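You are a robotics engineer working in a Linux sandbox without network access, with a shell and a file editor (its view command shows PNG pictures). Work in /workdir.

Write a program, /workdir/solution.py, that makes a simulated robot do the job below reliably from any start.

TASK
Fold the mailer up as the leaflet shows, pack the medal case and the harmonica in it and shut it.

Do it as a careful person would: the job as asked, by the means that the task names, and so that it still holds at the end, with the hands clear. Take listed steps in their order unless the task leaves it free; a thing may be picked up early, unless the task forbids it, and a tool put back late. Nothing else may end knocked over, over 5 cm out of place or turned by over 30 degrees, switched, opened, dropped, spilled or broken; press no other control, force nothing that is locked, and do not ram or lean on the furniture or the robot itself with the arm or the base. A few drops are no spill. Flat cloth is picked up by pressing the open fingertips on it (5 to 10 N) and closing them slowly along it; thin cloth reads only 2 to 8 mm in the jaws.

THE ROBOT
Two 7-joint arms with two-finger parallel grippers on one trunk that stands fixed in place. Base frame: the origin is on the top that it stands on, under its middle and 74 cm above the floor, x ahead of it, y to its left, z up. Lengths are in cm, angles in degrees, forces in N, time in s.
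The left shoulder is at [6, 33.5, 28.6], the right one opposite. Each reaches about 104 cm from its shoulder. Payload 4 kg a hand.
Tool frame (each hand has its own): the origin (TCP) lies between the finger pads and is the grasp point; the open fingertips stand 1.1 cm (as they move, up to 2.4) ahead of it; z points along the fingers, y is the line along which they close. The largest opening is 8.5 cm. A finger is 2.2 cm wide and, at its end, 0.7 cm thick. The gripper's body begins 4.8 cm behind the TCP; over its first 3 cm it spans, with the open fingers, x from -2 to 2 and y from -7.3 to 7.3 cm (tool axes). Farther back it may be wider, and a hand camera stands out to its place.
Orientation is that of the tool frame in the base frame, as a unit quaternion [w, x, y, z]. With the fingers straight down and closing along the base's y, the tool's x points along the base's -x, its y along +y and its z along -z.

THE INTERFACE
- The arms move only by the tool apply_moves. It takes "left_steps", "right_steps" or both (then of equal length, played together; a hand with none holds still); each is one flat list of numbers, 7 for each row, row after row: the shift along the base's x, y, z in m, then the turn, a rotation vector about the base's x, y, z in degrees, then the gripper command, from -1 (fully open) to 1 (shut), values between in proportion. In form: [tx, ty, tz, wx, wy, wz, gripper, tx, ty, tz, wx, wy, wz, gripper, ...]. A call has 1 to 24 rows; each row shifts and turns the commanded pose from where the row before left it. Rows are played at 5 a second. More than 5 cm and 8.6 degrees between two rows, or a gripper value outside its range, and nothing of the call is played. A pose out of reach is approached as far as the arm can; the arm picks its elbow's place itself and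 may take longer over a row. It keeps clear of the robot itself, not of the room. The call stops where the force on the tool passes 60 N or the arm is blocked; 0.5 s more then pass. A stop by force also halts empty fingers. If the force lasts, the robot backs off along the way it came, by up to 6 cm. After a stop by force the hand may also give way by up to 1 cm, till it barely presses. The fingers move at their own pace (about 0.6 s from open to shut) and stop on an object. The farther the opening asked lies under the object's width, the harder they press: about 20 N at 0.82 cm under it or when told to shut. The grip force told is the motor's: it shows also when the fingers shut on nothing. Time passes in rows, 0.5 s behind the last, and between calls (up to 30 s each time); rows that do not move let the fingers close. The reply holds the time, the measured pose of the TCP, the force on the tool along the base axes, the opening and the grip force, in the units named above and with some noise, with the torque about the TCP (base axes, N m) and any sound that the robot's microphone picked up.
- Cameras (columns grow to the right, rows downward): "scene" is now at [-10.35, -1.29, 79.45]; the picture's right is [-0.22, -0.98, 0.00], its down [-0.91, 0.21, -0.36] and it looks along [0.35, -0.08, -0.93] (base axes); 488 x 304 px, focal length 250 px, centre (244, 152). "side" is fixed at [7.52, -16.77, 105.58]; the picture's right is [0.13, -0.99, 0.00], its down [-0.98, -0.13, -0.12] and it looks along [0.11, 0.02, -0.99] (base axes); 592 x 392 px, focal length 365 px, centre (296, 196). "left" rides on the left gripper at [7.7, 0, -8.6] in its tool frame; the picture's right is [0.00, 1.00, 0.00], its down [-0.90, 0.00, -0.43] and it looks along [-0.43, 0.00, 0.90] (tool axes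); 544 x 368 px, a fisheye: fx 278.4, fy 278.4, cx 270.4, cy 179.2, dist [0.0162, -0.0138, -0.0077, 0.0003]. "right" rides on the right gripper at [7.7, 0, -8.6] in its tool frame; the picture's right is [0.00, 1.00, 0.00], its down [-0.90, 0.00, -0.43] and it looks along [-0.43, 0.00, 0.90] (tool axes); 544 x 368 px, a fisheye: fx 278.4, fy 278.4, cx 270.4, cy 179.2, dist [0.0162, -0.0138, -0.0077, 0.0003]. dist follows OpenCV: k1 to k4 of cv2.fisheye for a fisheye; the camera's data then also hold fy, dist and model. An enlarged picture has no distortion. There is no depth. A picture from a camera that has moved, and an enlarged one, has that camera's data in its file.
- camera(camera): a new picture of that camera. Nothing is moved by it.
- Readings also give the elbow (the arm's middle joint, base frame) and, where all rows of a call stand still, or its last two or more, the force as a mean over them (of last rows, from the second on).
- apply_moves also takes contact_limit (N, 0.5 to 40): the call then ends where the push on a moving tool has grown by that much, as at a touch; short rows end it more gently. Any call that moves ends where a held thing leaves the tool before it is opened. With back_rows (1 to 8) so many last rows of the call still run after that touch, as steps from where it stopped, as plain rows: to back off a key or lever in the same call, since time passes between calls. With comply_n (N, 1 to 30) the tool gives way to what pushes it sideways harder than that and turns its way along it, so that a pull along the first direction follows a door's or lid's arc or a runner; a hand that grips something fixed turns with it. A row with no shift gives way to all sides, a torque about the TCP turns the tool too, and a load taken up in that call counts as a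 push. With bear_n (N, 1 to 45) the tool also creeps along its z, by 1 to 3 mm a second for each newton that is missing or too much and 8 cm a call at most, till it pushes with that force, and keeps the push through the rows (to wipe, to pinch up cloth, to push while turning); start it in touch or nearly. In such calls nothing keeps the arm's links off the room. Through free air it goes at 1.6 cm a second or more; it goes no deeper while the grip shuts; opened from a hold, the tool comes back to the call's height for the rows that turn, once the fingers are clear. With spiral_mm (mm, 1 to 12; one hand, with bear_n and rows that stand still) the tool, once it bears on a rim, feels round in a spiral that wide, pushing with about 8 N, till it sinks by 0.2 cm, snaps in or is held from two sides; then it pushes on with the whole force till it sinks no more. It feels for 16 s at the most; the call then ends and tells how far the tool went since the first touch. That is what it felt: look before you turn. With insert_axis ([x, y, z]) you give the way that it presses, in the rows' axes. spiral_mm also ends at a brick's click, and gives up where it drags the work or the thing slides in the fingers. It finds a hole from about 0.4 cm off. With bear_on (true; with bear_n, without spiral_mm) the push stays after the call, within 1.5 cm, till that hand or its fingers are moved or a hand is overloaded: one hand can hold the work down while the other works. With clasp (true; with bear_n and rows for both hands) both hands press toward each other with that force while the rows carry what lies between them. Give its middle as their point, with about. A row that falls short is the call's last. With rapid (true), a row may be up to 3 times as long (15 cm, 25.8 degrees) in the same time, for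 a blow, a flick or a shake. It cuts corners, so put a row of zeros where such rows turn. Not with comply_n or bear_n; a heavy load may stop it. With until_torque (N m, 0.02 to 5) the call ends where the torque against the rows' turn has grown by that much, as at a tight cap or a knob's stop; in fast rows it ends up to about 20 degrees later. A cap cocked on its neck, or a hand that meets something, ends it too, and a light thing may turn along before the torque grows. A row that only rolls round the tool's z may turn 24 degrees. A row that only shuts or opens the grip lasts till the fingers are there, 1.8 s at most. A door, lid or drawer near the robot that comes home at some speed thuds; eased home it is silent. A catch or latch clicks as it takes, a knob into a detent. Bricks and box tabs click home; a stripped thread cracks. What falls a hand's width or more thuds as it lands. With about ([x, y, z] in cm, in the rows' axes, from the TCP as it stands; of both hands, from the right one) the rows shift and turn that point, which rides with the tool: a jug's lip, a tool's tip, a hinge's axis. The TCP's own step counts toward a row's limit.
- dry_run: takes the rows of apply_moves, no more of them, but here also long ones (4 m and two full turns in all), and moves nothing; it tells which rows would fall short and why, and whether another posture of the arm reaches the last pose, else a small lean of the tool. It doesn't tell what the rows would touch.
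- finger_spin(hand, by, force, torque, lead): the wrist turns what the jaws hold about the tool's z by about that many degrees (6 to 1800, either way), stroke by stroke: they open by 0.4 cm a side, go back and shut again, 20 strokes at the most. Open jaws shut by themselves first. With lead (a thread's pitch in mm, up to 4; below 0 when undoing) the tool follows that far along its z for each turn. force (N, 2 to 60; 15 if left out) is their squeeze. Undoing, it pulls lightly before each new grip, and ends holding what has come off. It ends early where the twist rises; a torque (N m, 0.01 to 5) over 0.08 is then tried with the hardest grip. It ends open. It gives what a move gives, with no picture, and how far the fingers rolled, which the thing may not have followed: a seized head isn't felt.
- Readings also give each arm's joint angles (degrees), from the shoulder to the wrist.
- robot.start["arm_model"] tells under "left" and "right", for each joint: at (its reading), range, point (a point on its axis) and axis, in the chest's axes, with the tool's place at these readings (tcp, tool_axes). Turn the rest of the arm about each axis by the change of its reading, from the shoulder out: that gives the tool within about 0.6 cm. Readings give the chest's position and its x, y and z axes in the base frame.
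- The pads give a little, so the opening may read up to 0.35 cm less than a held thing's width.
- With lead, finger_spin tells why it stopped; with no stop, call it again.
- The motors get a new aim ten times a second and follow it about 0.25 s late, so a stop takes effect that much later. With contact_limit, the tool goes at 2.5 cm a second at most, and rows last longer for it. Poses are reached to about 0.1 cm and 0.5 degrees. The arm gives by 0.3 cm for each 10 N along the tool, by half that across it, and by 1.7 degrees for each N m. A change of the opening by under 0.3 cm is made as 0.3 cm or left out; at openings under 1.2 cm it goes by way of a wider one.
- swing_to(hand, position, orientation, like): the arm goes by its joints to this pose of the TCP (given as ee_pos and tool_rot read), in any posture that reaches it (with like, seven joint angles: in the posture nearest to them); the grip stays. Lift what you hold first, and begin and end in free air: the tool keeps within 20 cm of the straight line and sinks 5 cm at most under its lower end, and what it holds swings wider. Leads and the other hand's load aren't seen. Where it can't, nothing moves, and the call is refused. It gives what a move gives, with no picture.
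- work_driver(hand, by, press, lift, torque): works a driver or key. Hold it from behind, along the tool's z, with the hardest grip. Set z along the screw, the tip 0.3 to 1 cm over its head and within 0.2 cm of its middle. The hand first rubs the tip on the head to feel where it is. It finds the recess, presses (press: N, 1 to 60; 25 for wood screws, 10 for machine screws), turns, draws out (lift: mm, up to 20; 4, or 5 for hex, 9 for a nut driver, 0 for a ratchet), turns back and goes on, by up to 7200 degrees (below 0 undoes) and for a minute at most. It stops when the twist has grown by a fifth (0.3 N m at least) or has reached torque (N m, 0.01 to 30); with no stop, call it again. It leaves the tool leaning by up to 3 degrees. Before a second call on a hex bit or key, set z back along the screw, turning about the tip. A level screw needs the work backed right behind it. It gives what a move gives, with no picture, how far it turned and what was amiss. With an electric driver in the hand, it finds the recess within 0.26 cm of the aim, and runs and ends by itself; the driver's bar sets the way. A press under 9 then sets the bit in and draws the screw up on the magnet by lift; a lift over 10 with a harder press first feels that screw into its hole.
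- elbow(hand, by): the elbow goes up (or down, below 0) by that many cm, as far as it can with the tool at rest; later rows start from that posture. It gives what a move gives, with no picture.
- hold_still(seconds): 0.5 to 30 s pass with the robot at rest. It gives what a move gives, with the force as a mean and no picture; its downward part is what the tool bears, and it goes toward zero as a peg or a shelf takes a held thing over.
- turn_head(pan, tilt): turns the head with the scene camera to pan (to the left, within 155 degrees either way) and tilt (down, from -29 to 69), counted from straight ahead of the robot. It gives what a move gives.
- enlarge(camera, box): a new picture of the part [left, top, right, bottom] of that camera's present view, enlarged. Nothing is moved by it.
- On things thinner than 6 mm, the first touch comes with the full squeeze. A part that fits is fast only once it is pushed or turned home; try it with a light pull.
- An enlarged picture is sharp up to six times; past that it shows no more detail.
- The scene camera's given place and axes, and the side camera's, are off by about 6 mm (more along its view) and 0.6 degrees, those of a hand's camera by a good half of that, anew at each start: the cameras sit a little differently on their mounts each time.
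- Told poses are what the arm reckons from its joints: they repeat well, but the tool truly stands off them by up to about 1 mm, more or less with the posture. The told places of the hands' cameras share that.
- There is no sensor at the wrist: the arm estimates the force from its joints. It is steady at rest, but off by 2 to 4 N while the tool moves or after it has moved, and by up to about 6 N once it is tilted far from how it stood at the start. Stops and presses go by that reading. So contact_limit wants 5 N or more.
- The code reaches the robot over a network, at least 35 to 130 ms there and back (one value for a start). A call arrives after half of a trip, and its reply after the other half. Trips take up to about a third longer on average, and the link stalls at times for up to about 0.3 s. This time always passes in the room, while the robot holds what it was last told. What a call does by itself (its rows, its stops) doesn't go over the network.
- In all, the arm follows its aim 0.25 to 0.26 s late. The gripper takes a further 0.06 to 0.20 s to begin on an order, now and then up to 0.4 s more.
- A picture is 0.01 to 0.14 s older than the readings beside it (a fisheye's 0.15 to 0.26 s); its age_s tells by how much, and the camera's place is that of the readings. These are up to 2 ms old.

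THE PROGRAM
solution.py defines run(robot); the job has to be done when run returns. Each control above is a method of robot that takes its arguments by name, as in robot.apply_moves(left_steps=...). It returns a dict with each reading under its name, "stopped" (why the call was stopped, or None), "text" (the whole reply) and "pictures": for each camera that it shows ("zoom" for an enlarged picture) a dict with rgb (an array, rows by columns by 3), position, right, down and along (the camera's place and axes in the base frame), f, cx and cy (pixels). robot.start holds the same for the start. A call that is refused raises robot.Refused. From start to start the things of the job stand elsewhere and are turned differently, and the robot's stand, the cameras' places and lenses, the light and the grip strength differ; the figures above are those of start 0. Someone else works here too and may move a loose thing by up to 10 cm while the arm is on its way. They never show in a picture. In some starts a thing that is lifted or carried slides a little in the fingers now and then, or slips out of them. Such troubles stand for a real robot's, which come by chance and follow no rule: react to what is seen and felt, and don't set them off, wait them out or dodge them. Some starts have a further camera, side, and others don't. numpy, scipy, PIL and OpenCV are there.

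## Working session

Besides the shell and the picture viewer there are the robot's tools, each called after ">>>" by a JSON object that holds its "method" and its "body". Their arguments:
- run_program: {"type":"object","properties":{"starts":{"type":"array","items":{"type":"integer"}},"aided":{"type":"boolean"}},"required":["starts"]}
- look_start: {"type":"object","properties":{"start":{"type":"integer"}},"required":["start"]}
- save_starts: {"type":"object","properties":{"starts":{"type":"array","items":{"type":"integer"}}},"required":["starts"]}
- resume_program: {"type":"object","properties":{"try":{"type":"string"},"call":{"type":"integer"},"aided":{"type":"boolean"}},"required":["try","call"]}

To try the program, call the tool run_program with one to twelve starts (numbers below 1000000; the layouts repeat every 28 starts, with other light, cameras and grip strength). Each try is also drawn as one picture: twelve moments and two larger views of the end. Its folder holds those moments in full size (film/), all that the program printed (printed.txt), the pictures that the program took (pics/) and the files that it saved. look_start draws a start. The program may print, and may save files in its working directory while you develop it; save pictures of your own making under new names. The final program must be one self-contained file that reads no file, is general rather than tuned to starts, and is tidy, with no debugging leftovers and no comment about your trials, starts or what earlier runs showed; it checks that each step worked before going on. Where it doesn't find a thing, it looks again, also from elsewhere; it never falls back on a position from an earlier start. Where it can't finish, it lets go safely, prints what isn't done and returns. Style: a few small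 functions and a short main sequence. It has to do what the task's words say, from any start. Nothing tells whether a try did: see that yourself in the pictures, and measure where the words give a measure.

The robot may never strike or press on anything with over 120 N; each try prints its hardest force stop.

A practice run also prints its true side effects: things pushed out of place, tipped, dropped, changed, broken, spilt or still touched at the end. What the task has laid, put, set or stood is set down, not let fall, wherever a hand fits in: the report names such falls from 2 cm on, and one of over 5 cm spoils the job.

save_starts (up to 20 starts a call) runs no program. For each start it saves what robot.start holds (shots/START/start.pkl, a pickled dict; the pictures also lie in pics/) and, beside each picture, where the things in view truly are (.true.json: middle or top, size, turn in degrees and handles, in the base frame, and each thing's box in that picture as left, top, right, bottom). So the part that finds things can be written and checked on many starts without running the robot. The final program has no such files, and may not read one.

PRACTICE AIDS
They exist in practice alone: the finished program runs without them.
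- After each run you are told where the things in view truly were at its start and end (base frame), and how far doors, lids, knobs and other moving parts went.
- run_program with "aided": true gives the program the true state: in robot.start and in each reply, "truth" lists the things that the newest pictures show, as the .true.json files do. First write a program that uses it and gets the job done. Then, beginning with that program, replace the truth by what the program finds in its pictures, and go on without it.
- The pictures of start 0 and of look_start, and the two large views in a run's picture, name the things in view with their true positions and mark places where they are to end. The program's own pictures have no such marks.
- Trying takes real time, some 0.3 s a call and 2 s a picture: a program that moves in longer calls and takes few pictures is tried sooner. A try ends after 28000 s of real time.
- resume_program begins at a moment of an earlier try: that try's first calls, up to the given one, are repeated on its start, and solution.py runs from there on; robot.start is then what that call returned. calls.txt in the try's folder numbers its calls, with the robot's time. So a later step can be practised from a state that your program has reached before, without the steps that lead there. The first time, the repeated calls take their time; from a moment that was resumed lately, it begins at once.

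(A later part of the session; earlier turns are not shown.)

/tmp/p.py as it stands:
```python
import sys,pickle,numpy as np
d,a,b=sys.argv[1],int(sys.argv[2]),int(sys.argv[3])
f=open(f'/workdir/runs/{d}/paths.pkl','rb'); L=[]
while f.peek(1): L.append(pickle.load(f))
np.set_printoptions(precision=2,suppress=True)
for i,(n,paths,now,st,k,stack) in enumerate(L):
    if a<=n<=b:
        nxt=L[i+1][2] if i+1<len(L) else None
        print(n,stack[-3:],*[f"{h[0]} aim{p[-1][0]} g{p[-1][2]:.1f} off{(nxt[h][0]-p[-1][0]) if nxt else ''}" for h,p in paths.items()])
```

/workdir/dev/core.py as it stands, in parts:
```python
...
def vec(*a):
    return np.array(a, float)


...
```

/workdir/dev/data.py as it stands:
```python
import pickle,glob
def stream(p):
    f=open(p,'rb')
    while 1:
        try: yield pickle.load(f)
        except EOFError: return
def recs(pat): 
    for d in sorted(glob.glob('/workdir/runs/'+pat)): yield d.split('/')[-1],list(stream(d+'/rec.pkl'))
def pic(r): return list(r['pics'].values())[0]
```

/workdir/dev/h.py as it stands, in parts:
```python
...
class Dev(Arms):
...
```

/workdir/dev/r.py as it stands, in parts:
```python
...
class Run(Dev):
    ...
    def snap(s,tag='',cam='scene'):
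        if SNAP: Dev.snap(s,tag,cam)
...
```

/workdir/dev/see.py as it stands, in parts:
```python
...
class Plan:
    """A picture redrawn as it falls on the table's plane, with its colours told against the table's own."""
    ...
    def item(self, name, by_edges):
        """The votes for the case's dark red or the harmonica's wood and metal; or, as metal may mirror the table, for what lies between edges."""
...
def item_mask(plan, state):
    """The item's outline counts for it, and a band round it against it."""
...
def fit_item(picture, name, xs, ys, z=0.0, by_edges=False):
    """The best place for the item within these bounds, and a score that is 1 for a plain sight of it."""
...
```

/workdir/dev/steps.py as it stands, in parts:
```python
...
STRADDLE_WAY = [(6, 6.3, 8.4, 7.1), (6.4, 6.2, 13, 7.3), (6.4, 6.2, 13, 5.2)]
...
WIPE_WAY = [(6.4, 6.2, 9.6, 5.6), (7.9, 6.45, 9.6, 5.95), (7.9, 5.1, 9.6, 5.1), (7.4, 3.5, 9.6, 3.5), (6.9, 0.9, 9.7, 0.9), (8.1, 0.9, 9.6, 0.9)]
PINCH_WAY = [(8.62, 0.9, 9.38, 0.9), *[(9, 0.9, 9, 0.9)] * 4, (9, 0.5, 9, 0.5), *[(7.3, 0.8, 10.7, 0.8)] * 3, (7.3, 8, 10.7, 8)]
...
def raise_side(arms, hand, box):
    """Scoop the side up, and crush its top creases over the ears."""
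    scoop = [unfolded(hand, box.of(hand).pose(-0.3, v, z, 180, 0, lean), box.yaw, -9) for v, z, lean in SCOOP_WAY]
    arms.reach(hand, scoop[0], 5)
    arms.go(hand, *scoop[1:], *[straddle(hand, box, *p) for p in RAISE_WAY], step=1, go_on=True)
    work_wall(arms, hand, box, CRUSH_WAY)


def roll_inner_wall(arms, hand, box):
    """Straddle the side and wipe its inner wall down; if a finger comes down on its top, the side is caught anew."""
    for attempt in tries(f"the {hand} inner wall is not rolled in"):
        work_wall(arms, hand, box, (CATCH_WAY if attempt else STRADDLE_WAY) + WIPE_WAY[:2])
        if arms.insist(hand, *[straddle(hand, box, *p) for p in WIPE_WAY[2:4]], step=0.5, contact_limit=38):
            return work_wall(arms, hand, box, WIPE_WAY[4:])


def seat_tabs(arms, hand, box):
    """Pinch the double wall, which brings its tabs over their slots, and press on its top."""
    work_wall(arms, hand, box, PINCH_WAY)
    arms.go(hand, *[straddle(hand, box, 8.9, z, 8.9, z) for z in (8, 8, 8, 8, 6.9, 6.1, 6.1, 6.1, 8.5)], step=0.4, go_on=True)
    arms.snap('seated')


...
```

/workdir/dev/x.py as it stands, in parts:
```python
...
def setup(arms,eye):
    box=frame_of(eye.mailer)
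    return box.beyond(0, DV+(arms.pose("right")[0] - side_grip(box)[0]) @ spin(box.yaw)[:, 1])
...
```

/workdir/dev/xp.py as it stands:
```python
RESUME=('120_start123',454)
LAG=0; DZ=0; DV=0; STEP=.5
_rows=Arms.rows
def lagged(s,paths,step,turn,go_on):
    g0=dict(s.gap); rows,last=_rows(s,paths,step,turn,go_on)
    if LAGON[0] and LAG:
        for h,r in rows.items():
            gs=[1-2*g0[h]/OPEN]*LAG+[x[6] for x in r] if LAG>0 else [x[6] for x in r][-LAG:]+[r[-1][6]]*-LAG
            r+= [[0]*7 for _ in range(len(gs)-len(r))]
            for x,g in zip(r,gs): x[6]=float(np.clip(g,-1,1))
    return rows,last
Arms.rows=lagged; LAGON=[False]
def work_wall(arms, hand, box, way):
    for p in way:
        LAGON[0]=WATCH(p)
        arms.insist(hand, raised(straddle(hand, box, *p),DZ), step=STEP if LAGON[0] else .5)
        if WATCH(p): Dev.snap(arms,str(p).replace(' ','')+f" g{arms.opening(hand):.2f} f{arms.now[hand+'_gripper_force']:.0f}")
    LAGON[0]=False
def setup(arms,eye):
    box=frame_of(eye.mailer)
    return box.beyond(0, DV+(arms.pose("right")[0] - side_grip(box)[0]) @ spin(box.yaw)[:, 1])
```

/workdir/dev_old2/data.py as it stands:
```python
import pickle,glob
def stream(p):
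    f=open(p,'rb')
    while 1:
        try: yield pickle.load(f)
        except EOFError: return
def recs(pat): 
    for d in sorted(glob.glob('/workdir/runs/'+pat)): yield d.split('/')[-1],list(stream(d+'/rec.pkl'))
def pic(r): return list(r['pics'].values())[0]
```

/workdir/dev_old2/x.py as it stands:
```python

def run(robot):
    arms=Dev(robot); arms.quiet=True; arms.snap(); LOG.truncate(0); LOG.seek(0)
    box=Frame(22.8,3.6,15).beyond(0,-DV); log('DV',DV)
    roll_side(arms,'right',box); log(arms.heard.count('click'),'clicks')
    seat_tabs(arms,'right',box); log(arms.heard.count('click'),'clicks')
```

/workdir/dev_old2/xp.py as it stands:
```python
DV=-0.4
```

```bash
cd /workdir; python /tmp/p.py 125_start123 459 474 | cut -c1-120| sed 's/\[.*\] l aim/ /'; python - <<'E'
import pickle,numpy as np
np.set_printoptions(precision=2,suppress=True)
f=open('/workdir/runs/125_start123/paths.pkl','rb'); L=[]
while f.peek(1): L.append(pickle.load(f))
print(L[6][1]['left'][-1])
f=open('/workdir/runs/125_start123/rec.pkl','rb')
while f.peek(1):
    r=pickle.load(f)
    if '8.5,6.15' in str(r['tag']) or '7.9,6.05' in str(r['tag']):
        print(r['tag'],r['now']['left_ee_pos'],{k:(v['centre'],v.get('size')) for k,v in r['T'].items() if k in('mailer','mailer left wall top','mailer left outer wall')})
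E
cat dev/xp.py > dev/x.py; cat >> dev/x.py <<'E'
DZ=.15; DV=-.3; SNAP=False
CRUSH_WAY=[(5.7, 7.8, 8.45, 7.1), (5.9, 7.1, 8.5, 6.6), (6.1, 6.2, 8.7, 6.0), (5.9, 6, 8.5, 5.8), (5.6,6.1,8.2,5.8), (5.3, 6.4, 7.9, 5.9),*[(5.2, 6.6, 7.7, 6.1)] * 2]
WATCH=lambda p: p in CRUSH_WAY[:-1]+[STRADDLE_WAY[2],WIPE_WAY[1],WIPE_WAY[4],PINCH_WAY[0],PINCH_WAY[-1]]
def do_job(arms,eye):
    hand='left'; box=setup(arms,eye)
    raise_side(arms,hand,box); roll_inner_wall(arms,hand,box)
    seat_tabs(arms,hand,box); Dev.snap(arms,'end')
E
dev/mk model see eye items steps lid main r x
```

```text
459  [22.98  3.63  7.77] g2.8 off[-0.04  0.05  0.22]
461  [22.93  3.46  7.22] g2.7 off[-0.05  0.07  0.22]
463  [23.01  3.75  6.69] g2.6 off[ 0.   -0.02  0.25]
465  [22.93  3.46  6.59] g2.6 off[-0.05  0.    0.2 ]
467  [22.85  3.17  6.59] g2.6 off[-0.03  0.06  0.13]
469  [22.81  3.03  6.69] g2.5 off[-0.04 -0.06  0.11]
471  [22.81  3.03  6.69] g2.5 off[-0.04 -0.06  0.11]
473  [23.01  3.75  7.01] g2.5 off[-0.12 -0.   -0.05]
(array([22.93,  3.46,  6.59]), array([[-0.96,  0.26,  0.11],
       [ 0.24,  0.95, -0.2 ],
       [-0.15, -0.17, -0.97]]), np.float64(2.638654960391752))
snap (5.9,6.6,8.5,6.15) g2.84 f1 [22.75, 4.19, 9.24] {'mailer': ([21.4, -2.9, 0.2], [18.6, 11.3, 0.3]), 'mailer left outer wall': ([23.8, 6.1, 3.3], None), 'mailer left wall top': ([23.7, 5.8, 6.7], None)}
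snap (5.3,6.5,7.9,6.05) g2.80 f0 [22.57, 3.7, 9.02] {'mailer': ([21.4, -2.9, 0.2], [18.6, 11.3, 0.3]), 'mailer left outer wall': ([23.8, 6.1, 3.3], None), 'mailer left wall top': ([23.7, 5.8, 6.6], None)}
```

>>> {"method": "resume_program", "body": {"try": "120_start123", "call": 454, "aided": true}}

```text
start 123: the program ran to its end; ended at 1223 s after 46 calls; force stops 0; side effects: kb box is still touched; kb box right side is still touched; kb box right inner is still touched; picture: runs/126_start123/film.png
truly, at the start (base frame, cm): mailer middle [13.1, -11.4, 0.2], turned -83.0 degrees; medal case middle [10.9, 16.7, 1.0], turned -35.0 degrees; mailer inside top [13.5, -11.4, 0.3], turned -83.0 degrees; harmonica middle [4.9, -48.4, 1.0], turned 44.0 degrees; mailer tuck flap middle [38.6, -8.2, 0.2], turned to -0.0 degrees (shut 90.0, open 0.0); mailer lid middle [30.4, -9.2, 0.2], turned to -0.0 degrees (shut 90.0, open 0.0); mailer left lid wing middle [29.1, 1.2, 0.2], turned to 0.0 degrees (shut 90.0, open 0.0); mailer leaflet middle [47.2, 14.8, 13.3], turned -75.0 degrees; mailer right lid wing middle [31.7, -19.7, 0.2], turned to 0.0 degrees (shut 90.0, open 0.0); mailer back wall middle [21.8, -10.3, 0.2], turned to -0.0 degrees (shut 90.0, open 0.0); mailer left back ear middle [20.2, 1.1, 0.2], turned to 0.0 degrees (shut 90.0, open 0.0); mailer right back ear middle [23.1, -21.7, 0.2], turned to 0.0 degrees (shut 90.0, open 0.0); mailer left outer wall middle [11.5, 1.0, 0.2], turned to -0.0 degrees (shut 90.0, open 0.0); mailer left wall top middle [11.1, 4.4, 0.2], turned to 0.0 degrees (shut 90.0, open 0.0); dock leaflet middle [51.9, -35.0, 13.3], turned 90.0 degrees; mailer left inner wall middle [10.6, 7.8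, 0.2], turned to 0.0 degrees (shut 90.0, open 0.0)
truly, at the end (base frame, cm): mailer middle [21.4, -2.8, 0.2], turned -105.0 degrees; medal case middle [28.1, -44.1, 1.0], turned -60.0 degrees; mailer inside top [21.8, -2.9, 0.3], turned -105.0 degrees; harmonica middle [4.9, -48.4, 1.0], turned 44.0 degrees; mailer right outer wall middle [19.0, -11.9, 3.3], turned to 89.6 degrees (shut 90.0, open 0.0); mailer right inner wall middle [19.2, -11.2, 3.4], turned to 93.1 degrees (shut 90.0, open 0.0); mailer right wall top middle [19.1, -11.5, 6.5], turned to 87.3 degrees (shut 90.0, open 0.0); mailer left wall top middle [23.7, 5.9, 6.5], turned to 80.9 degrees (shut 90.0, open 0.0); mailer left lid wing middle [29.8, 5.8, 12.0], turned to -7.1 degrees (shut 90.0, open 0.0); mailer left inner wall middle [23.6, 5.5, 3.5], turned to 98.4 degrees (shut 90.0, open 0.0); mailer left outer wall middle [23.8, 6.2, 3.3], turned to 89.6 degrees (shut 90.0, open 0.0); mailer left front ear middle [20.7, 6.7, 3.1], turned to 89.5 degrees (shut 90.0, open 0.0); mailer left back ear middle [26.7, 5.1, 3.1], turned to 89.5 degrees (shut 90.0, open 0.0); mailer front wall middle [16.0, -1.4, 3.3], turned to 90.8 degrees (shut 90.0, open 0.0); mailer lid middle [26.8, -4.3, 12.0], turned to -1.4 degrees (shut 90.0, open 0.0); mailer back wall middle [26.8, -4.3, 3.3], turned to 90.7 degrees (shut 90.0, open 0.0)
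truly, parts that move: mailer tuck flap turns from 90 (shut) to 0 (open) degrees: -0 at the start, -0 to 16.7 on the way, 16.7 at the end; mailer lid turns from 90 (shut) to 0 (open) degrees: -0 at the start, -1.5 to -0 on the way, -1.4 at the end; mailer left lid wing turns from 90 (shut) to 0 (open) degrees: 0 at the start, -7.2 to 0 on the way, -7.1 at the end; mailer right lid wing turns from 90 (shut) to 0 (open) degrees: 0 at the start, 0 to 0.6 on the way, 0.5 at the end; mailer back wall turns from 90 (shut) to 0 (open) degrees: -0 at the start, -0 to 90.9 on the way, 90.7 at the end; mailer left back ear turns from 90 (shut) to 0 (open) degrees: 0 at the start, 0 to 94.1 on the way, 89.5 at the end; mailer right back ear turns from 90 (shut) to 0 (open) degrees: 0 at the start, 0 to 0 on the way, 0 at the end; mailer left outer wall turns from 90 (shut) to 0 (open) degrees: -0 at the start, -0 to 90.5 on the way, 89.6 at the end
```

```bash
cd /workdir; cat runs/126_start123/log.txt | sed 's/ L[BF]E=[0-9]*//g; s/^#[0-9]* t[0-9]* //' | cut -c1-110
```

```text
(5.7,7.8,8.45,7.1) g2.76 f0 BW=91 FW=91 LIW=58 LDW=-7 LOW=90 LWT=18 D=-1 RBE=90 RFE=90 RIW=93 RDW=1 ROW=90 RWT
(5.9,7.1,8.5,6.6) g2.52 f1 LIW=57 LWT=34 lF[0,0,7]g2.5
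(6.1,6.2,8.7,6.0) g2.60 f1 LIW=51 LWT=57 lF[1,-1,6]g2.6
(5.9,6,8.5,5.8) g2.60 f0 LIW=50 LWT=65 lF[0,-1,6]g2.6
(5.6,6.1,8.2,5.8) g2.56 f0 LWT=66 lF[0,-2,4]g2.6
(5.3,6.4,7.9,5.9) g2.52 f0 LIW=48
(5.2,6.6,7.7,6.1) g2.48 f0 LIW=47 LWT=64
(5.2,6.6,7.7,6.1) g2.44 f0 LOW=89
(6.4,6.2,13,5.2) g6.72 f1 LIW=49 LOW=75 LWT=61
(7.9,6.45,9.6,5.95) g1.48 f17 LIW=62 LOW=90 LWT=68 D=-2 box=(21.4,-2.9,-15.0,1) lF[0,4,0]g1.5
(6.9,0.9,9.7,0.9) g2.84 f4 LIW=61 LWT=98 D=-1 box=(21.4,-2.9,-15.0,0) lF[1,2,8]g2.8
(8.62,0.9,9.38,0.9) g1.96 f20 LIW=90 LOW=89 LWT=79 lF[0,-1,10]g2.0
(7.3,8,10.7,8) g3.44 f0 LIW=103 LOW=90 LWT=76 RDW=0
#499 t=1222 l[23.5, 5.4, 8.7] F[-1, -1, 0] g0.0 j45,20,-24,130,33,30,99 sw10 e17,23,68 heard: click, click
end LIW=98 LWT=81 box=(21.4,-2.8,-15.0,0)
DONE 1222.5 cpu 2.0
```

```bash
cd /workdir; cat dev/xp.py > dev/x.py; cat >> dev/x.py <<'E'
DZ=.15; DV=-.3; SNAP=False
CRUSH_WAY=[(5.7, 7.8, 8.45, 7.1), (5.6, 7.2, 8.2, 6.6), (8.5,6.6,8.5,6.6), (8.7,6.0,8.7,6.0), (8.4,5.95,8.4,5.95), (7.9,6.1,7.9,6.1), *[(5.2, 6.7, 7.7, 6.25)] * 2]
WATCH=lambda p: p in CRUSH_WAY[:-1]+[STRADDLE_WAY[2],WIPE_WAY[1],WIPE_WAY[4],PINCH_WAY[0],PINCH_WAY[-1]]
def do_job(arms,eye):
    hand='left'; box=setup(arms,eye)
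    raise_side(arms,hand,box); roll_inner_wall(arms,hand,box)
    seat_tabs(arms,hand,box); Dev.snap(arms,'end')
E
dev/mk model see eye items steps lid main r x
```

```text
(no output)
```

>>> {"method": "resume_program", "body": {"try": "120_start123", "call": 454, "aided": true}}

```text
start 123: the program ran to its end; ended at 1225 s after 47 calls; force stops 0; side effects: kb box is still touched; kb box right side is still touched; kb box right inner is still touched; picture: runs/127_start123/film.png
truly, at the start (base frame, cm): mailer middle [13.1, -11.4, 0.2], turned -83.0 degrees; medal case middle [10.9, 16.7, 1.0], turned -35.0 degrees; mailer inside top [13.5, -11.4, 0.3], turned -83.0 degrees; harmonica middle [4.9, -48.4, 1.0], turned 44.0 degrees; mailer tuck flap middle [38.6, -8.2, 0.2], turned to -0.0 degrees (shut 90.0, open 0.0); mailer lid middle [30.4, -9.2, 0.2], turned to -0.0 degrees (shut 90.0, open 0.0); mailer left lid wing middle [29.1, 1.2, 0.2], turned to 0.0 degrees (shut 90.0, open 0.0); mailer leaflet middle [47.2, 14.8, 13.3], turned -75.0 degrees; mailer right lid wing middle [31.7, -19.7, 0.2], turned to 0.0 degrees (shut 90.0, open 0.0); mailer back wall middle [21.8, -10.3, 0.2], turned to -0.0 degrees (shut 90.0, open 0.0); mailer left back ear middle [20.2, 1.1, 0.2], turned to 0.0 degrees (shut 90.0, open 0.0); mailer right back ear middle [23.1, -21.7, 0.2], turned to 0.0 degrees (shut 90.0, open 0.0); mailer left outer wall middle [11.5, 1.0, 0.2], turned to -0.0 degrees (shut 90.0, open 0.0); mailer left wall top middle [11.1, 4.4, 0.2], turned to 0.0 degrees (shut 90.0, open 0.0); dock leaflet middle [51.9, -35.0, 13.3], turned 90.0 degrees; mailer left inner wall middle [10.6, 7.8, 0.2], turned to 0.0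 degrees (shut 90.0, open 0.0)
truly, at the end (base frame, cm): mailer middle [21.4, -2.9, 0.2], turned -105.0 degrees; medal case middle [28.1, -44.1, 1.0], turned -60.0 degrees; mailer inside top [21.8, -3.0, 0.3], turned -105.0 degrees; harmonica middle [4.9, -48.4, 1.0], turned 44.0 degrees; mailer right outer wall middle [19.0, -11.9, 3.3], turned to 89.6 degrees (shut 90.0, open 0.0); mailer right inner wall middle [19.1, -11.3, 3.4], turned to 93.1 degrees (shut 90.0, open 0.0); mailer right wall top middle [19.1, -11.6, 6.5], turned to 87.4 degrees (shut 90.0, open 0.0); mailer left wall top middle [23.7, 5.9, 6.5], turned to 80.9 degrees (shut 90.0, open 0.0); mailer left lid wing middle [29.8, 5.8, 12.0], turned to -7.1 degrees (shut 90.0, open 0.0); mailer left inner wall middle [23.6, 5.5, 3.5], turned to 98.4 degrees (shut 90.0, open 0.0); mailer left outer wall middle [23.8, 6.2, 3.3], turned to 89.6 degrees (shut 90.0, open 0.0); mailer left front ear middle [20.7, 6.7, 3.1], turned to 89.5 degrees (shut 90.0, open 0.0); mailer left back ear middle [26.7, 5.0, 3.1], turned to 89.5 degrees (shut 90.0, open 0.0); mailer front wall middle [16.0, -1.4, 3.3], turned to 90.8 degrees (shut 90.0, open 0.0); mailer lid middle [26.8, -4.3, 12.0], turned to -1.4 degrees (shut 90.0, open 0.0); mailer back wall middle [26.8, -4.3, 3.3], turned to 90.7 degrees (shut 90.0, open 0.0)
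truly, parts that move: mailer tuck flap turns from 90 (shut) to 0 (open) degrees: -0 at the start, -0 to 16.7 on the way, 16.7 at the end; mailer lid turns from 90 (shut) to 0 (open) degrees: -0 at the start, -1.5 to -0 on the way, -1.4 at the end; mailer left lid wing turns from 90 (shut) to 0 (open) degrees: 0 at the start, -7.2 to 0 on the way, -7.1 at the end; mailer right lid wing turns from 90 (shut) to 0 (open) degrees: 0 at the start, 0 to 0.6 on the way, 0.5 at the end; mailer back wall turns from 90 (shut) to 0 (open) degrees: -0 at the start, -0 to 90.9 on the way, 90.7 at the end; mailer left back ear turns from 90 (shut) to 0 (open) degrees: 0 at the start, 0 to 94.9 on the way, 89.5 at the end; mailer right back ear turns from 90 (shut) to 0 (open) degrees: 0 at the start, 0 to 0 on the way, 0 at the end; mailer left outer wall turns from 90 (shut) to 0 (open) degrees: -0 at the start, -0 to 90.5 on the way, 89.6 at the end
```

```bash
cd /workdir; cat runs/127_start123/log.txt | sed 's/ L[BF]E=[0-9]*//g; s/^#[0-9]* t[0-9]* //' | cut -c1-110
```

```text
(5.7,7.8,8.45,7.1) g2.76 f1 BW=91 FW=91 LIW=61 LDW=-7 LOW=90 LWT=16 D=-1 RBE=90 RFE=90 RIW=93 RDW=1 ROW=90 RWT
(5.6,7.2,8.2,6.6) g2.76 f0 LIW=58 LWT=39 lF[0,0,7]g2.8
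(8.5,6.6,8.5,6.6) g0.00 f21 LOW=84 LWT=44 lF[0,-1,5]g0.0
(8.7,6.0,8.7,6.0) g0.00 f21 LOW=82 LWT=64 lF[-1,0,6]g0.0
(8.4,5.95,8.4,5.95) g0.00 f21 LIW=56 LOW=84 LWT=68 lF[0,-2,5]g0.0
(7.9,6.1,7.9,6.1) g0.00 f21 LIW=51 LOW=87 LWT=67 lF[-1,-1,3]g0.0
(5.2,6.7,7.7,6.25) g2.48 f0 LIW=49 LWT=64 lF[-1,-1,3]g2.5
(5.2,6.7,7.7,6.25) g2.48 f0  lF[0,-1,3]g2.5
(6.4,6.2,13,5.2) g6.72 f0 LIW=52 LOW=71 LWT=61
(7.9,6.45,9.6,5.95) g1.76 f8 LIW=58 LOW=90 LWT=63 D=-2 box=(21.4,-2.9,-15.0,1) lF[-1,0,-2]g1.8
(6.9,0.9,9.7,0.9) g2.93 f4 LIW=60 LWT=98 D=-1 box=(21.4,-2.9,-15.0,0) lF[2,3,4]g2.9
(8.62,0.9,9.38,0.9) g1.68 f20 LIW=99 LWT=73 lF[1,3,5]g1.7
(7.3,8,10.7,8) g3.44 f0 LIW=103 LWT=76 RDW=0
#500 t=1224 l[23.4, 5.4, 8.7] F[0, -3, 0] g0.0 j43,20,-27,131,35,30,97 sw11 e17,24,68 heard: click, click
end LIW=98 LWT=81
DONE 1224.5 cpu 1.7
```

```bash
cd /workdir; cat dev/xp.py > dev/x.py; cat >> dev/x.py <<'E'
DZ=-.1; DV=.3; SNAP=False
CRUSH_WAY=[(5.7, 7.8, 8.45, 7.1), (5.7, 7.1, 8.3, 6.6), (6, 6.2, 8.6, 5.9), (5.8, 5.9, 8.4, 5.6), (5.5, 6, 8.1, 5.6), (5.2, 6.4, 7.8, 5.9), (5.2, 6.6, 7.7, 6.15)]
WATCH=lambda p: p in CRUSH_WAY+[STRADDLE_WAY[2],WIPE_WAY[1],WIPE_WAY[4],PINCH_WAY[0],PINCH_WAY[-1]]
def do_job(arms,eye):
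    hand='left'; box=setup(arms,eye)
    raise_side(arms,hand,box); roll_inner_wall(arms,hand,box)
    seat_tabs(arms,hand,box); Dev.snap(arms,'end')
E
dev/mk model see eye items steps lid main r x
```

```text
(no output)
```

>>> {"method": "resume_program", "body": {"try": "120_start123", "call": 454, "aided": true}}

```text
start 123: the program ran to its end; ended at 1227 s after 44 calls; force stops 0; side effects: kb box is still touched; kb box right side is still touched; kb box right inner is still touched; picture: runs/128_start123/film.png
truly, at the start (base frame, cm): mailer middle [13.1, -11.4, 0.2], turned -83.0 degrees; medal case middle [10.9, 16.7, 1.0], turned -35.0 degrees; mailer inside top [13.5, -11.4, 0.3], turned -83.0 degrees; harmonica middle [4.9, -48.4, 1.0], turned 44.0 degrees; mailer tuck flap middle [38.6, -8.2, 0.2], turned to -0.0 degrees (shut 90.0, open 0.0); mailer lid middle [30.4, -9.2, 0.2], turned to -0.0 degrees (shut 90.0, open 0.0); mailer left lid wing middle [29.1, 1.2, 0.2], turned to 0.0 degrees (shut 90.0, open 0.0); mailer leaflet middle [47.2, 14.8, 13.3], turned -75.0 degrees; mailer right lid wing middle [31.7, -19.7, 0.2], turned to 0.0 degrees (shut 90.0, open 0.0); mailer back wall middle [21.8, -10.3, 0.2], turned to -0.0 degrees (shut 90.0, open 0.0); mailer left back ear middle [20.2, 1.1, 0.2], turned to 0.0 degrees (shut 90.0, open 0.0); mailer right back ear middle [23.1, -21.7, 0.2], turned to 0.0 degrees (shut 90.0, open 0.0); mailer left outer wall middle [11.5, 1.0, 0.2], turned to -0.0 degrees (shut 90.0, open 0.0); mailer left wall top middle [11.1, 4.4, 0.2], turned to 0.0 degrees (shut 90.0, open 0.0); dock leaflet middle [51.9, -35.0, 13.3], turned 90.0 degrees; mailer left inner wall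 middle [10.6, 7.8, 0.2], turned to 0.0 degrees (shut 90.0, open 0.0)
truly, at the end (base frame, cm): mailer middle [21.4, -2.8, 0.2], turned -105.0 degrees; medal case middle [28.1, -44.1, 1.0], turned -60.0 degrees; mailer inside top [21.8, -2.9, 0.3], turned -105.0 degrees; harmonica middle [4.9, -48.4, 1.0], turned 44.0 degrees; mailer right outer wall middle [19.0, -11.8, 3.3], turned to 89.6 degrees (shut 90.0, open 0.0); mailer right inner wall middle [19.2, -11.2, 3.4], turned to 93.0 degrees (shut 90.0, open 0.0); mailer right wall top middle [19.1, -11.5, 6.5], turned to 87.5 degrees (shut 90.0, open 0.0); mailer left wall top middle [23.8, 5.9, 6.5], turned to 81.4 degrees (shut 90.0, open 0.0); mailer left lid wing middle [29.9, 5.8, 12.0], turned to -7.1 degrees (shut 90.0, open 0.0); mailer left inner wall middle [23.7, 5.5, 3.5], turned to 97.9 degrees (shut 90.0, open 0.0); mailer left outer wall middle [23.9, 6.2, 3.3], turned to 89.6 degrees (shut 90.0, open 0.0); mailer left front ear middle [20.8, 6.7, 3.1], turned to 90.0 degrees (shut 90.0, open 0.0); mailer left back ear middle [26.8, 5.1, 3.1], turned to 90.0 degrees (shut 90.0, open 0.0); mailer front wall middle [16.0, -1.4, 3.3], turned to 90.8 degrees (shut 90.0, open 0.0); mailer lid middle [26.9, -4.3, 11.9], turned to -1.2 degrees (shut 90.0, open 0.0); mailer back wall middle [26.9, -4.3, 3.3], turned to 90.7 degrees (shut 90.0, open 0.0)
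truly, parts that move: mailer tuck flap turns from 90 (shut) to 0 (open) degrees: -0 at the start, -0 to 16.7 on the way, 16.7 at the end; mailer lid turns from 90 (shut) to 0 (open) degrees: -0 at the start, -1.3 to -0 on the way, -1.2 at the end; mailer left lid wing turns from 90 (shut) to 0 (open) degrees: 0 at the start, -7.2 to 0 on the way, -7.1 at the end; mailer right lid wing turns from 90 (shut) to 0 (open) degrees: 0 at the start, 0 to 0.6 on the way, 0.5 at the end; mailer back wall turns from 90 (shut) to 0 (open) degrees: -0 at the start, -0 to 90.9 on the way, 90.7 at the end; mailer left back ear turns from 90 (shut) to 0 (open) degrees: 0 at the start, 0 to 93.5 on the way, 90 at the end; mailer right back ear turns from 90 (shut) to 0 (open) degrees: 0 at the start, 0 to 0 on the way, 0 at the end; mailer left outer wall turns from 90 (shut) to 0 (open) degrees: -0 at the start, -0 to 90.5 on the way, 89.6 at the end
```

```bash
cd /workdir; cat runs/128_start123/log.txt | sed 's/ L[BF]E=[0-9]*//g; s/^#[0-9]* t[0-9]* //' | cut -c1-110
```

```text
(5.7,7.8,8.45,7.1) g2.84 f1 BW=91 FW=91 LIW=64 LDW=-7 LOW=90 LWT=14 D=-1 RBE=90 RFE=90 RIW=93 RDW=1 ROW=90 RWT
(5.7,7.1,8.3,6.6) g2.67 f2 LIW=53 LWT=45 lF[2,1,8]g2.7
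(6,6.2,8.6,5.9) g2.80 f1 LIW=49 LWT=61 lF[0,0,5]g2.8
(5.8,5.9,8.4,5.6) g2.95 f2 LIW=37 LWT=76 lF[0,3,10]g3.0
(5.5,6,8.1,5.6) g2.88 f2 LIW=34 LWT=85 lF[0,3,10]g2.9
(5.2,6.4,7.8,5.9) g2.76 f1 LWT=86 lF[1,2,6]g2.8
(5.2,6.6,7.7,6.15) g2.67 f0 LIW=40 LWT=81
(6.4,6.2,13,5.2) g6.72 f1 LIW=52 LOW=72 LWT=63
(7.9,6.45,9.6,5.95) g1.92 f1 LIW=44 LOW=88 LWT=66
(6.9,0.9,9.7,0.9) g2.80 f2 LIW=64 LOW=89 LWT=97 box=(21.4,-2.8,-15.0,0) lF[-2,-5,5]g2.8
(8.62,0.9,9.38,0.9) g0.92 f12 LIW=110 LOW=90 LWT=70 lF[1,-3,6]g0.9
(7.3,8,10.7,8) g3.36 f0 LIW=100 LWT=80 RDW=0 RWT=88
#497 t=1226 l[23.6, 5.9, 8.6] F[1, -1, -1] g0.0 j45,20,-24,132,33,28,100 sw9 e16,24,68 heard: click, click
end LIW=98 LWT=81
DONE 1226.5 cpu 2.1
```

```bash
cd /workdir; cat /tmp/f2.py; cat dev/vt.py; tail -22 runs/120_start102/log.txt | cut -c1-150
```

```text
exec(open('/workdir/dev/vt.py').read())
ims=[]
for name,R in recs('120_start102'):
    R=[r for r in R if 'mailer' in r and 'look_round' in r['tag']]
    for r in R[:12]:
        p=pic(r); f,m=fit_item(p,'medal case',(-12,32),(-76,76)); t=r['T']['medal case']['centre']
        g,k=fit_item(p,'medal case',t[0]+vec(-9,9),t[1]+vec(-9,9))
        print(r['n'],list(r['pics']),f'({f.x:.1f},{f.y:.1f},{f.yaw:.0f}) {m:.2f}   at truth {t[:2]}: ({g.x:.1f},{g.y:.1f}) {k:.2f}')
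        if r['n']>300 and 'left' not in r['pics']: ims.append(np.ascontiguousarray(p['rgb'][...,::-1]))
show(ims,2)
import sys,time; sys.path.insert(0,'/workdir/dev')
from data import *
import cv2
for f in ('core','model','see','eye','items'): exec(open(f'/workdir/dev/{f}.py').read())
def tbox(r):
    m=r['T']['mailer']; return Frame(*m['centre'][:2],wrap(m['yaw']+90))
NAMES={'front wall':'front','back wall':'back','lid':'lid','tuck flap':'tuck'}
for s,o in(('left','left'),('right','right')):
    for a,b in(('front ear','front ear'),('back ear','back ear'),('outer wall','outer'),('wall top','top'),('inner wall','inner'),('lid wing','wing')): NAMES[s+' '+a]=o+' '+b
def tang(r): return {NAMES[n[7:]]:t['now'] for n,t in r['T'].items() if n.startswith('mailer ') and 'now' in t}
def show(ims,cols,scale=1):
    h=max(i.shape[0] for i in ims); w=max(i.shape[1] for i in ims)
    ims=[np.pad(i if i.ndim==3 else np.dstack([i]*3),((0,h-i.shape[0]),(0,w-i.shape[1]),(0,0))) for i in ims]; ims+=[ims[0]*0]*(-len(ims)%cols)
    im=np.vstack([np.hstack(ims[i:i+cols]) for i in range(0,len(ims),cols)])
    cv2.imwrite('/workdir/v/a.png',cv2.resize(im,None,fx=scale,fy=scale,interpolation=cv2.INTER_AREA))
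def grey(e): return np.ascontiguousarray(np.dstack([((e+1)*127).astype(np.uint8)]*3))
def flip(im): return np.ascontiguousarray(im[::-1,::-1])
def label(im,t): cv2.putText(im,t,(3,16),0,.55,(0,200,255),2); return im
class FakeRobot:
    def __init__(s,now): s.start=now
def rp(r): return {**pic(r),'robot':hiding(Arms(FakeRobot(r['now'])))}
def st(b,**k): return dict(x=b.x,y=b.y,yaw=b.yaw,size=1,**k)
def corrected(picture,seen,true):
    turn=spin(true.yaw-seen['yaw'])
    return {**picture,**{a:turn@picture[a] for a in('right','down','along')},'position':true.at(0,0)+turn@(picture['position']-frame_of(seen).at(0,0))/seen['size']}
def overlay(P,s):
    c=P.card(); im=grey(c[...,0]); im[...,1]=np.clip(im[...,1]-c[...,1]*120,0,255); m=mailer_mask(P,s); m=m[...,0]-m[...,1]; im[cv2.morphologyEx((m>.5).astype(np.uint8),cv2.MORPH_GRADIENT,np.ones((2,2)))>0]=(0,0,255); return flip(im)
#382 t930 FIND meda (4.9,-63.7,98) err(-23.48,-15.62,-81.1) z1.0 tilt0
  ! RETRY the medal case is not packed
#385 t930 packing_grip meda=(28.4,-48.1,1.0,-1.0,0)
#390 t941 SEES right True meda (5.7,-63.8,63) err(-22.74,-15.68,64.0) z1.0 tilt0
#395 t948 SEES scene False meda (5.7,-63.8,63) err(-22.74,-15.68,64.0) z1.0 tilt0
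#410 t977 FIND meda (4.9,-63.7,98) err(-23.48,-15.62,-81.1) z1.0 tilt0
  ! RETRY the medal case is not packed
#413 t977 packing_grip 
#418 t989 SEES right True meda (5.6,-63.8,63) err(-22.81,-15.68,64.0) z1.0 tilt0
#423 t996 SEES scene False meda (5.6,-63.8,63) err(-22.81,-15.68,64.0) z1.0 tilt0
#437 t1024 FIND meda (4.9,-63.7,98) err(-23.48,-15.62,-81.1) z1.0 tilt0
  ! RETRY the medal case is not packed
#440 t1024 packing_grip 
#445 t1034 SEES right True meda (5.5,-63.7,62) err(-22.86,-15.62,63.1) z1.0 tilt0
#450 t1042 SEES scene False meda (5.5,-63.7,62) err(-22.86,-15.62,63.1) z1.0 tilt0
#466 t1072 FIND meda (4.9,-63.7,98) err(-23.48,-15.62,-81.1) z1.0 tilt0
  ! RETRY the medal case is not packed
#469 t1072 packing_grip 
#474 t1083 SEES right True meda (5.6,-63.8,63) err(-22.80,-15.68,64.0) z1.0 tilt0
#479 t1091 SEES scene False meda (5.6,-63.8,63) err(-22.80,-15.68,64.0) z1.0 tilt0
#495 t1121 FIND meda (4.9,-63.7,98) err(-23.48,-15.62,-81.1) z1.0 tilt0
Trouble: the medal case is not packed ['run', 'do_job', 'g', 'put_in', 'tries']
```

```bash
cd /workdir; sed -n '/^#3[4-8]/p' runs/120_start102/log.txt | cut -c1-130 | tail -8; cat > /tmp/f3.py <<'E'
exec(open('/workdir/dev/vt.py').read())
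for name,R in recs('120_start102'):
    R=[r for r in R if 'mailer' in r and 'look_round' in r['tag'] and 360<r['n']<385]
    for r in R:
        p=pic(r); t=r['T']['medal case']['centre']; out=[]
        for xs in((-12,32),(-12,38),(-12,44)):
            f,m=fit_item(p,'medal case',xs,(-76,76)); out.append(f'({f.x:.0f},{f.y:.0f}) {m:.2f}')
        g,k=fit_item(p,'medal case',t[0]+vec(-9,9),t[1]+vec(-9,9))
        P=Plan(p,(-12,32),(-76,76),.4); V=P.item('medal case',False); s=lambda x,y,yaw: np.vdot(V,item_mask(P,dict(name='medal case',x=x,y=y,yaw=yaw,z=0)))
        print(r['n'],list(r['pics']),out,f'truth {k:.2f} rough true {s(*t[:2],0):.2f} hub {s(4.9,-63.7,98):.2f}')
E
python /tmp/f3.py
```

```text
#350 t879 build_sides D=10 RIW=94 RWT=85 box=(21.9,0.0,0.0,0)
#352 t879 packing_grip 
#357 t888 SEES right True meda (28.4,-48.1,-0) err(-0.02,-0.09,-0.5) z1.0 tilt0
#366 t899 SEES scene False meda (28.4,-48.1,-0) err(-0.02,0.01,0.5) z1.0 tilt0
#382 t930 FIND meda (4.9,-63.7,98) err(-23.48,-15.62,-81.1) z1.0 tilt0
#385 t930 packing_grip meda=(28.4,-48.1,1.0,-1.0,0)
367 ['scene'] ['(5,-64) 0.33', '(28,-48) 0.74', '(28,-48) 0.74'] truth 0.74 rough true 0.65 hub 0.40
370 ['left'] ['(7,38) -0.11', '(6,38) -0.12', '(5,38) -0.09'] truth -0.04 rough true -0.00 hub -0.00
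374 ['right'] ['(6,-63) 0.21', '(28,-48) 0.60', '(28,-48) 0.60'] truth 0.60 rough true 0.77 hub 0.46
377 ['left'] ['(7,37) -0.08', '(7,37) -0.09', '(7,37) -0.08'] truth -0.02 rough true -0.00 hub -0.00
381 ['right'] ['(5,-63) -0.05', '(5,-63) -0.04', '(5,-63) -0.05'] truth -0.99 rough true 0.13 hub 0.33
382 ['scene'] ['(5,-64) 0.34', '(28,-48) 0.74', '(28,-48) 0.74'] truth 0.73 rough true 0.64 hub 0.40
```

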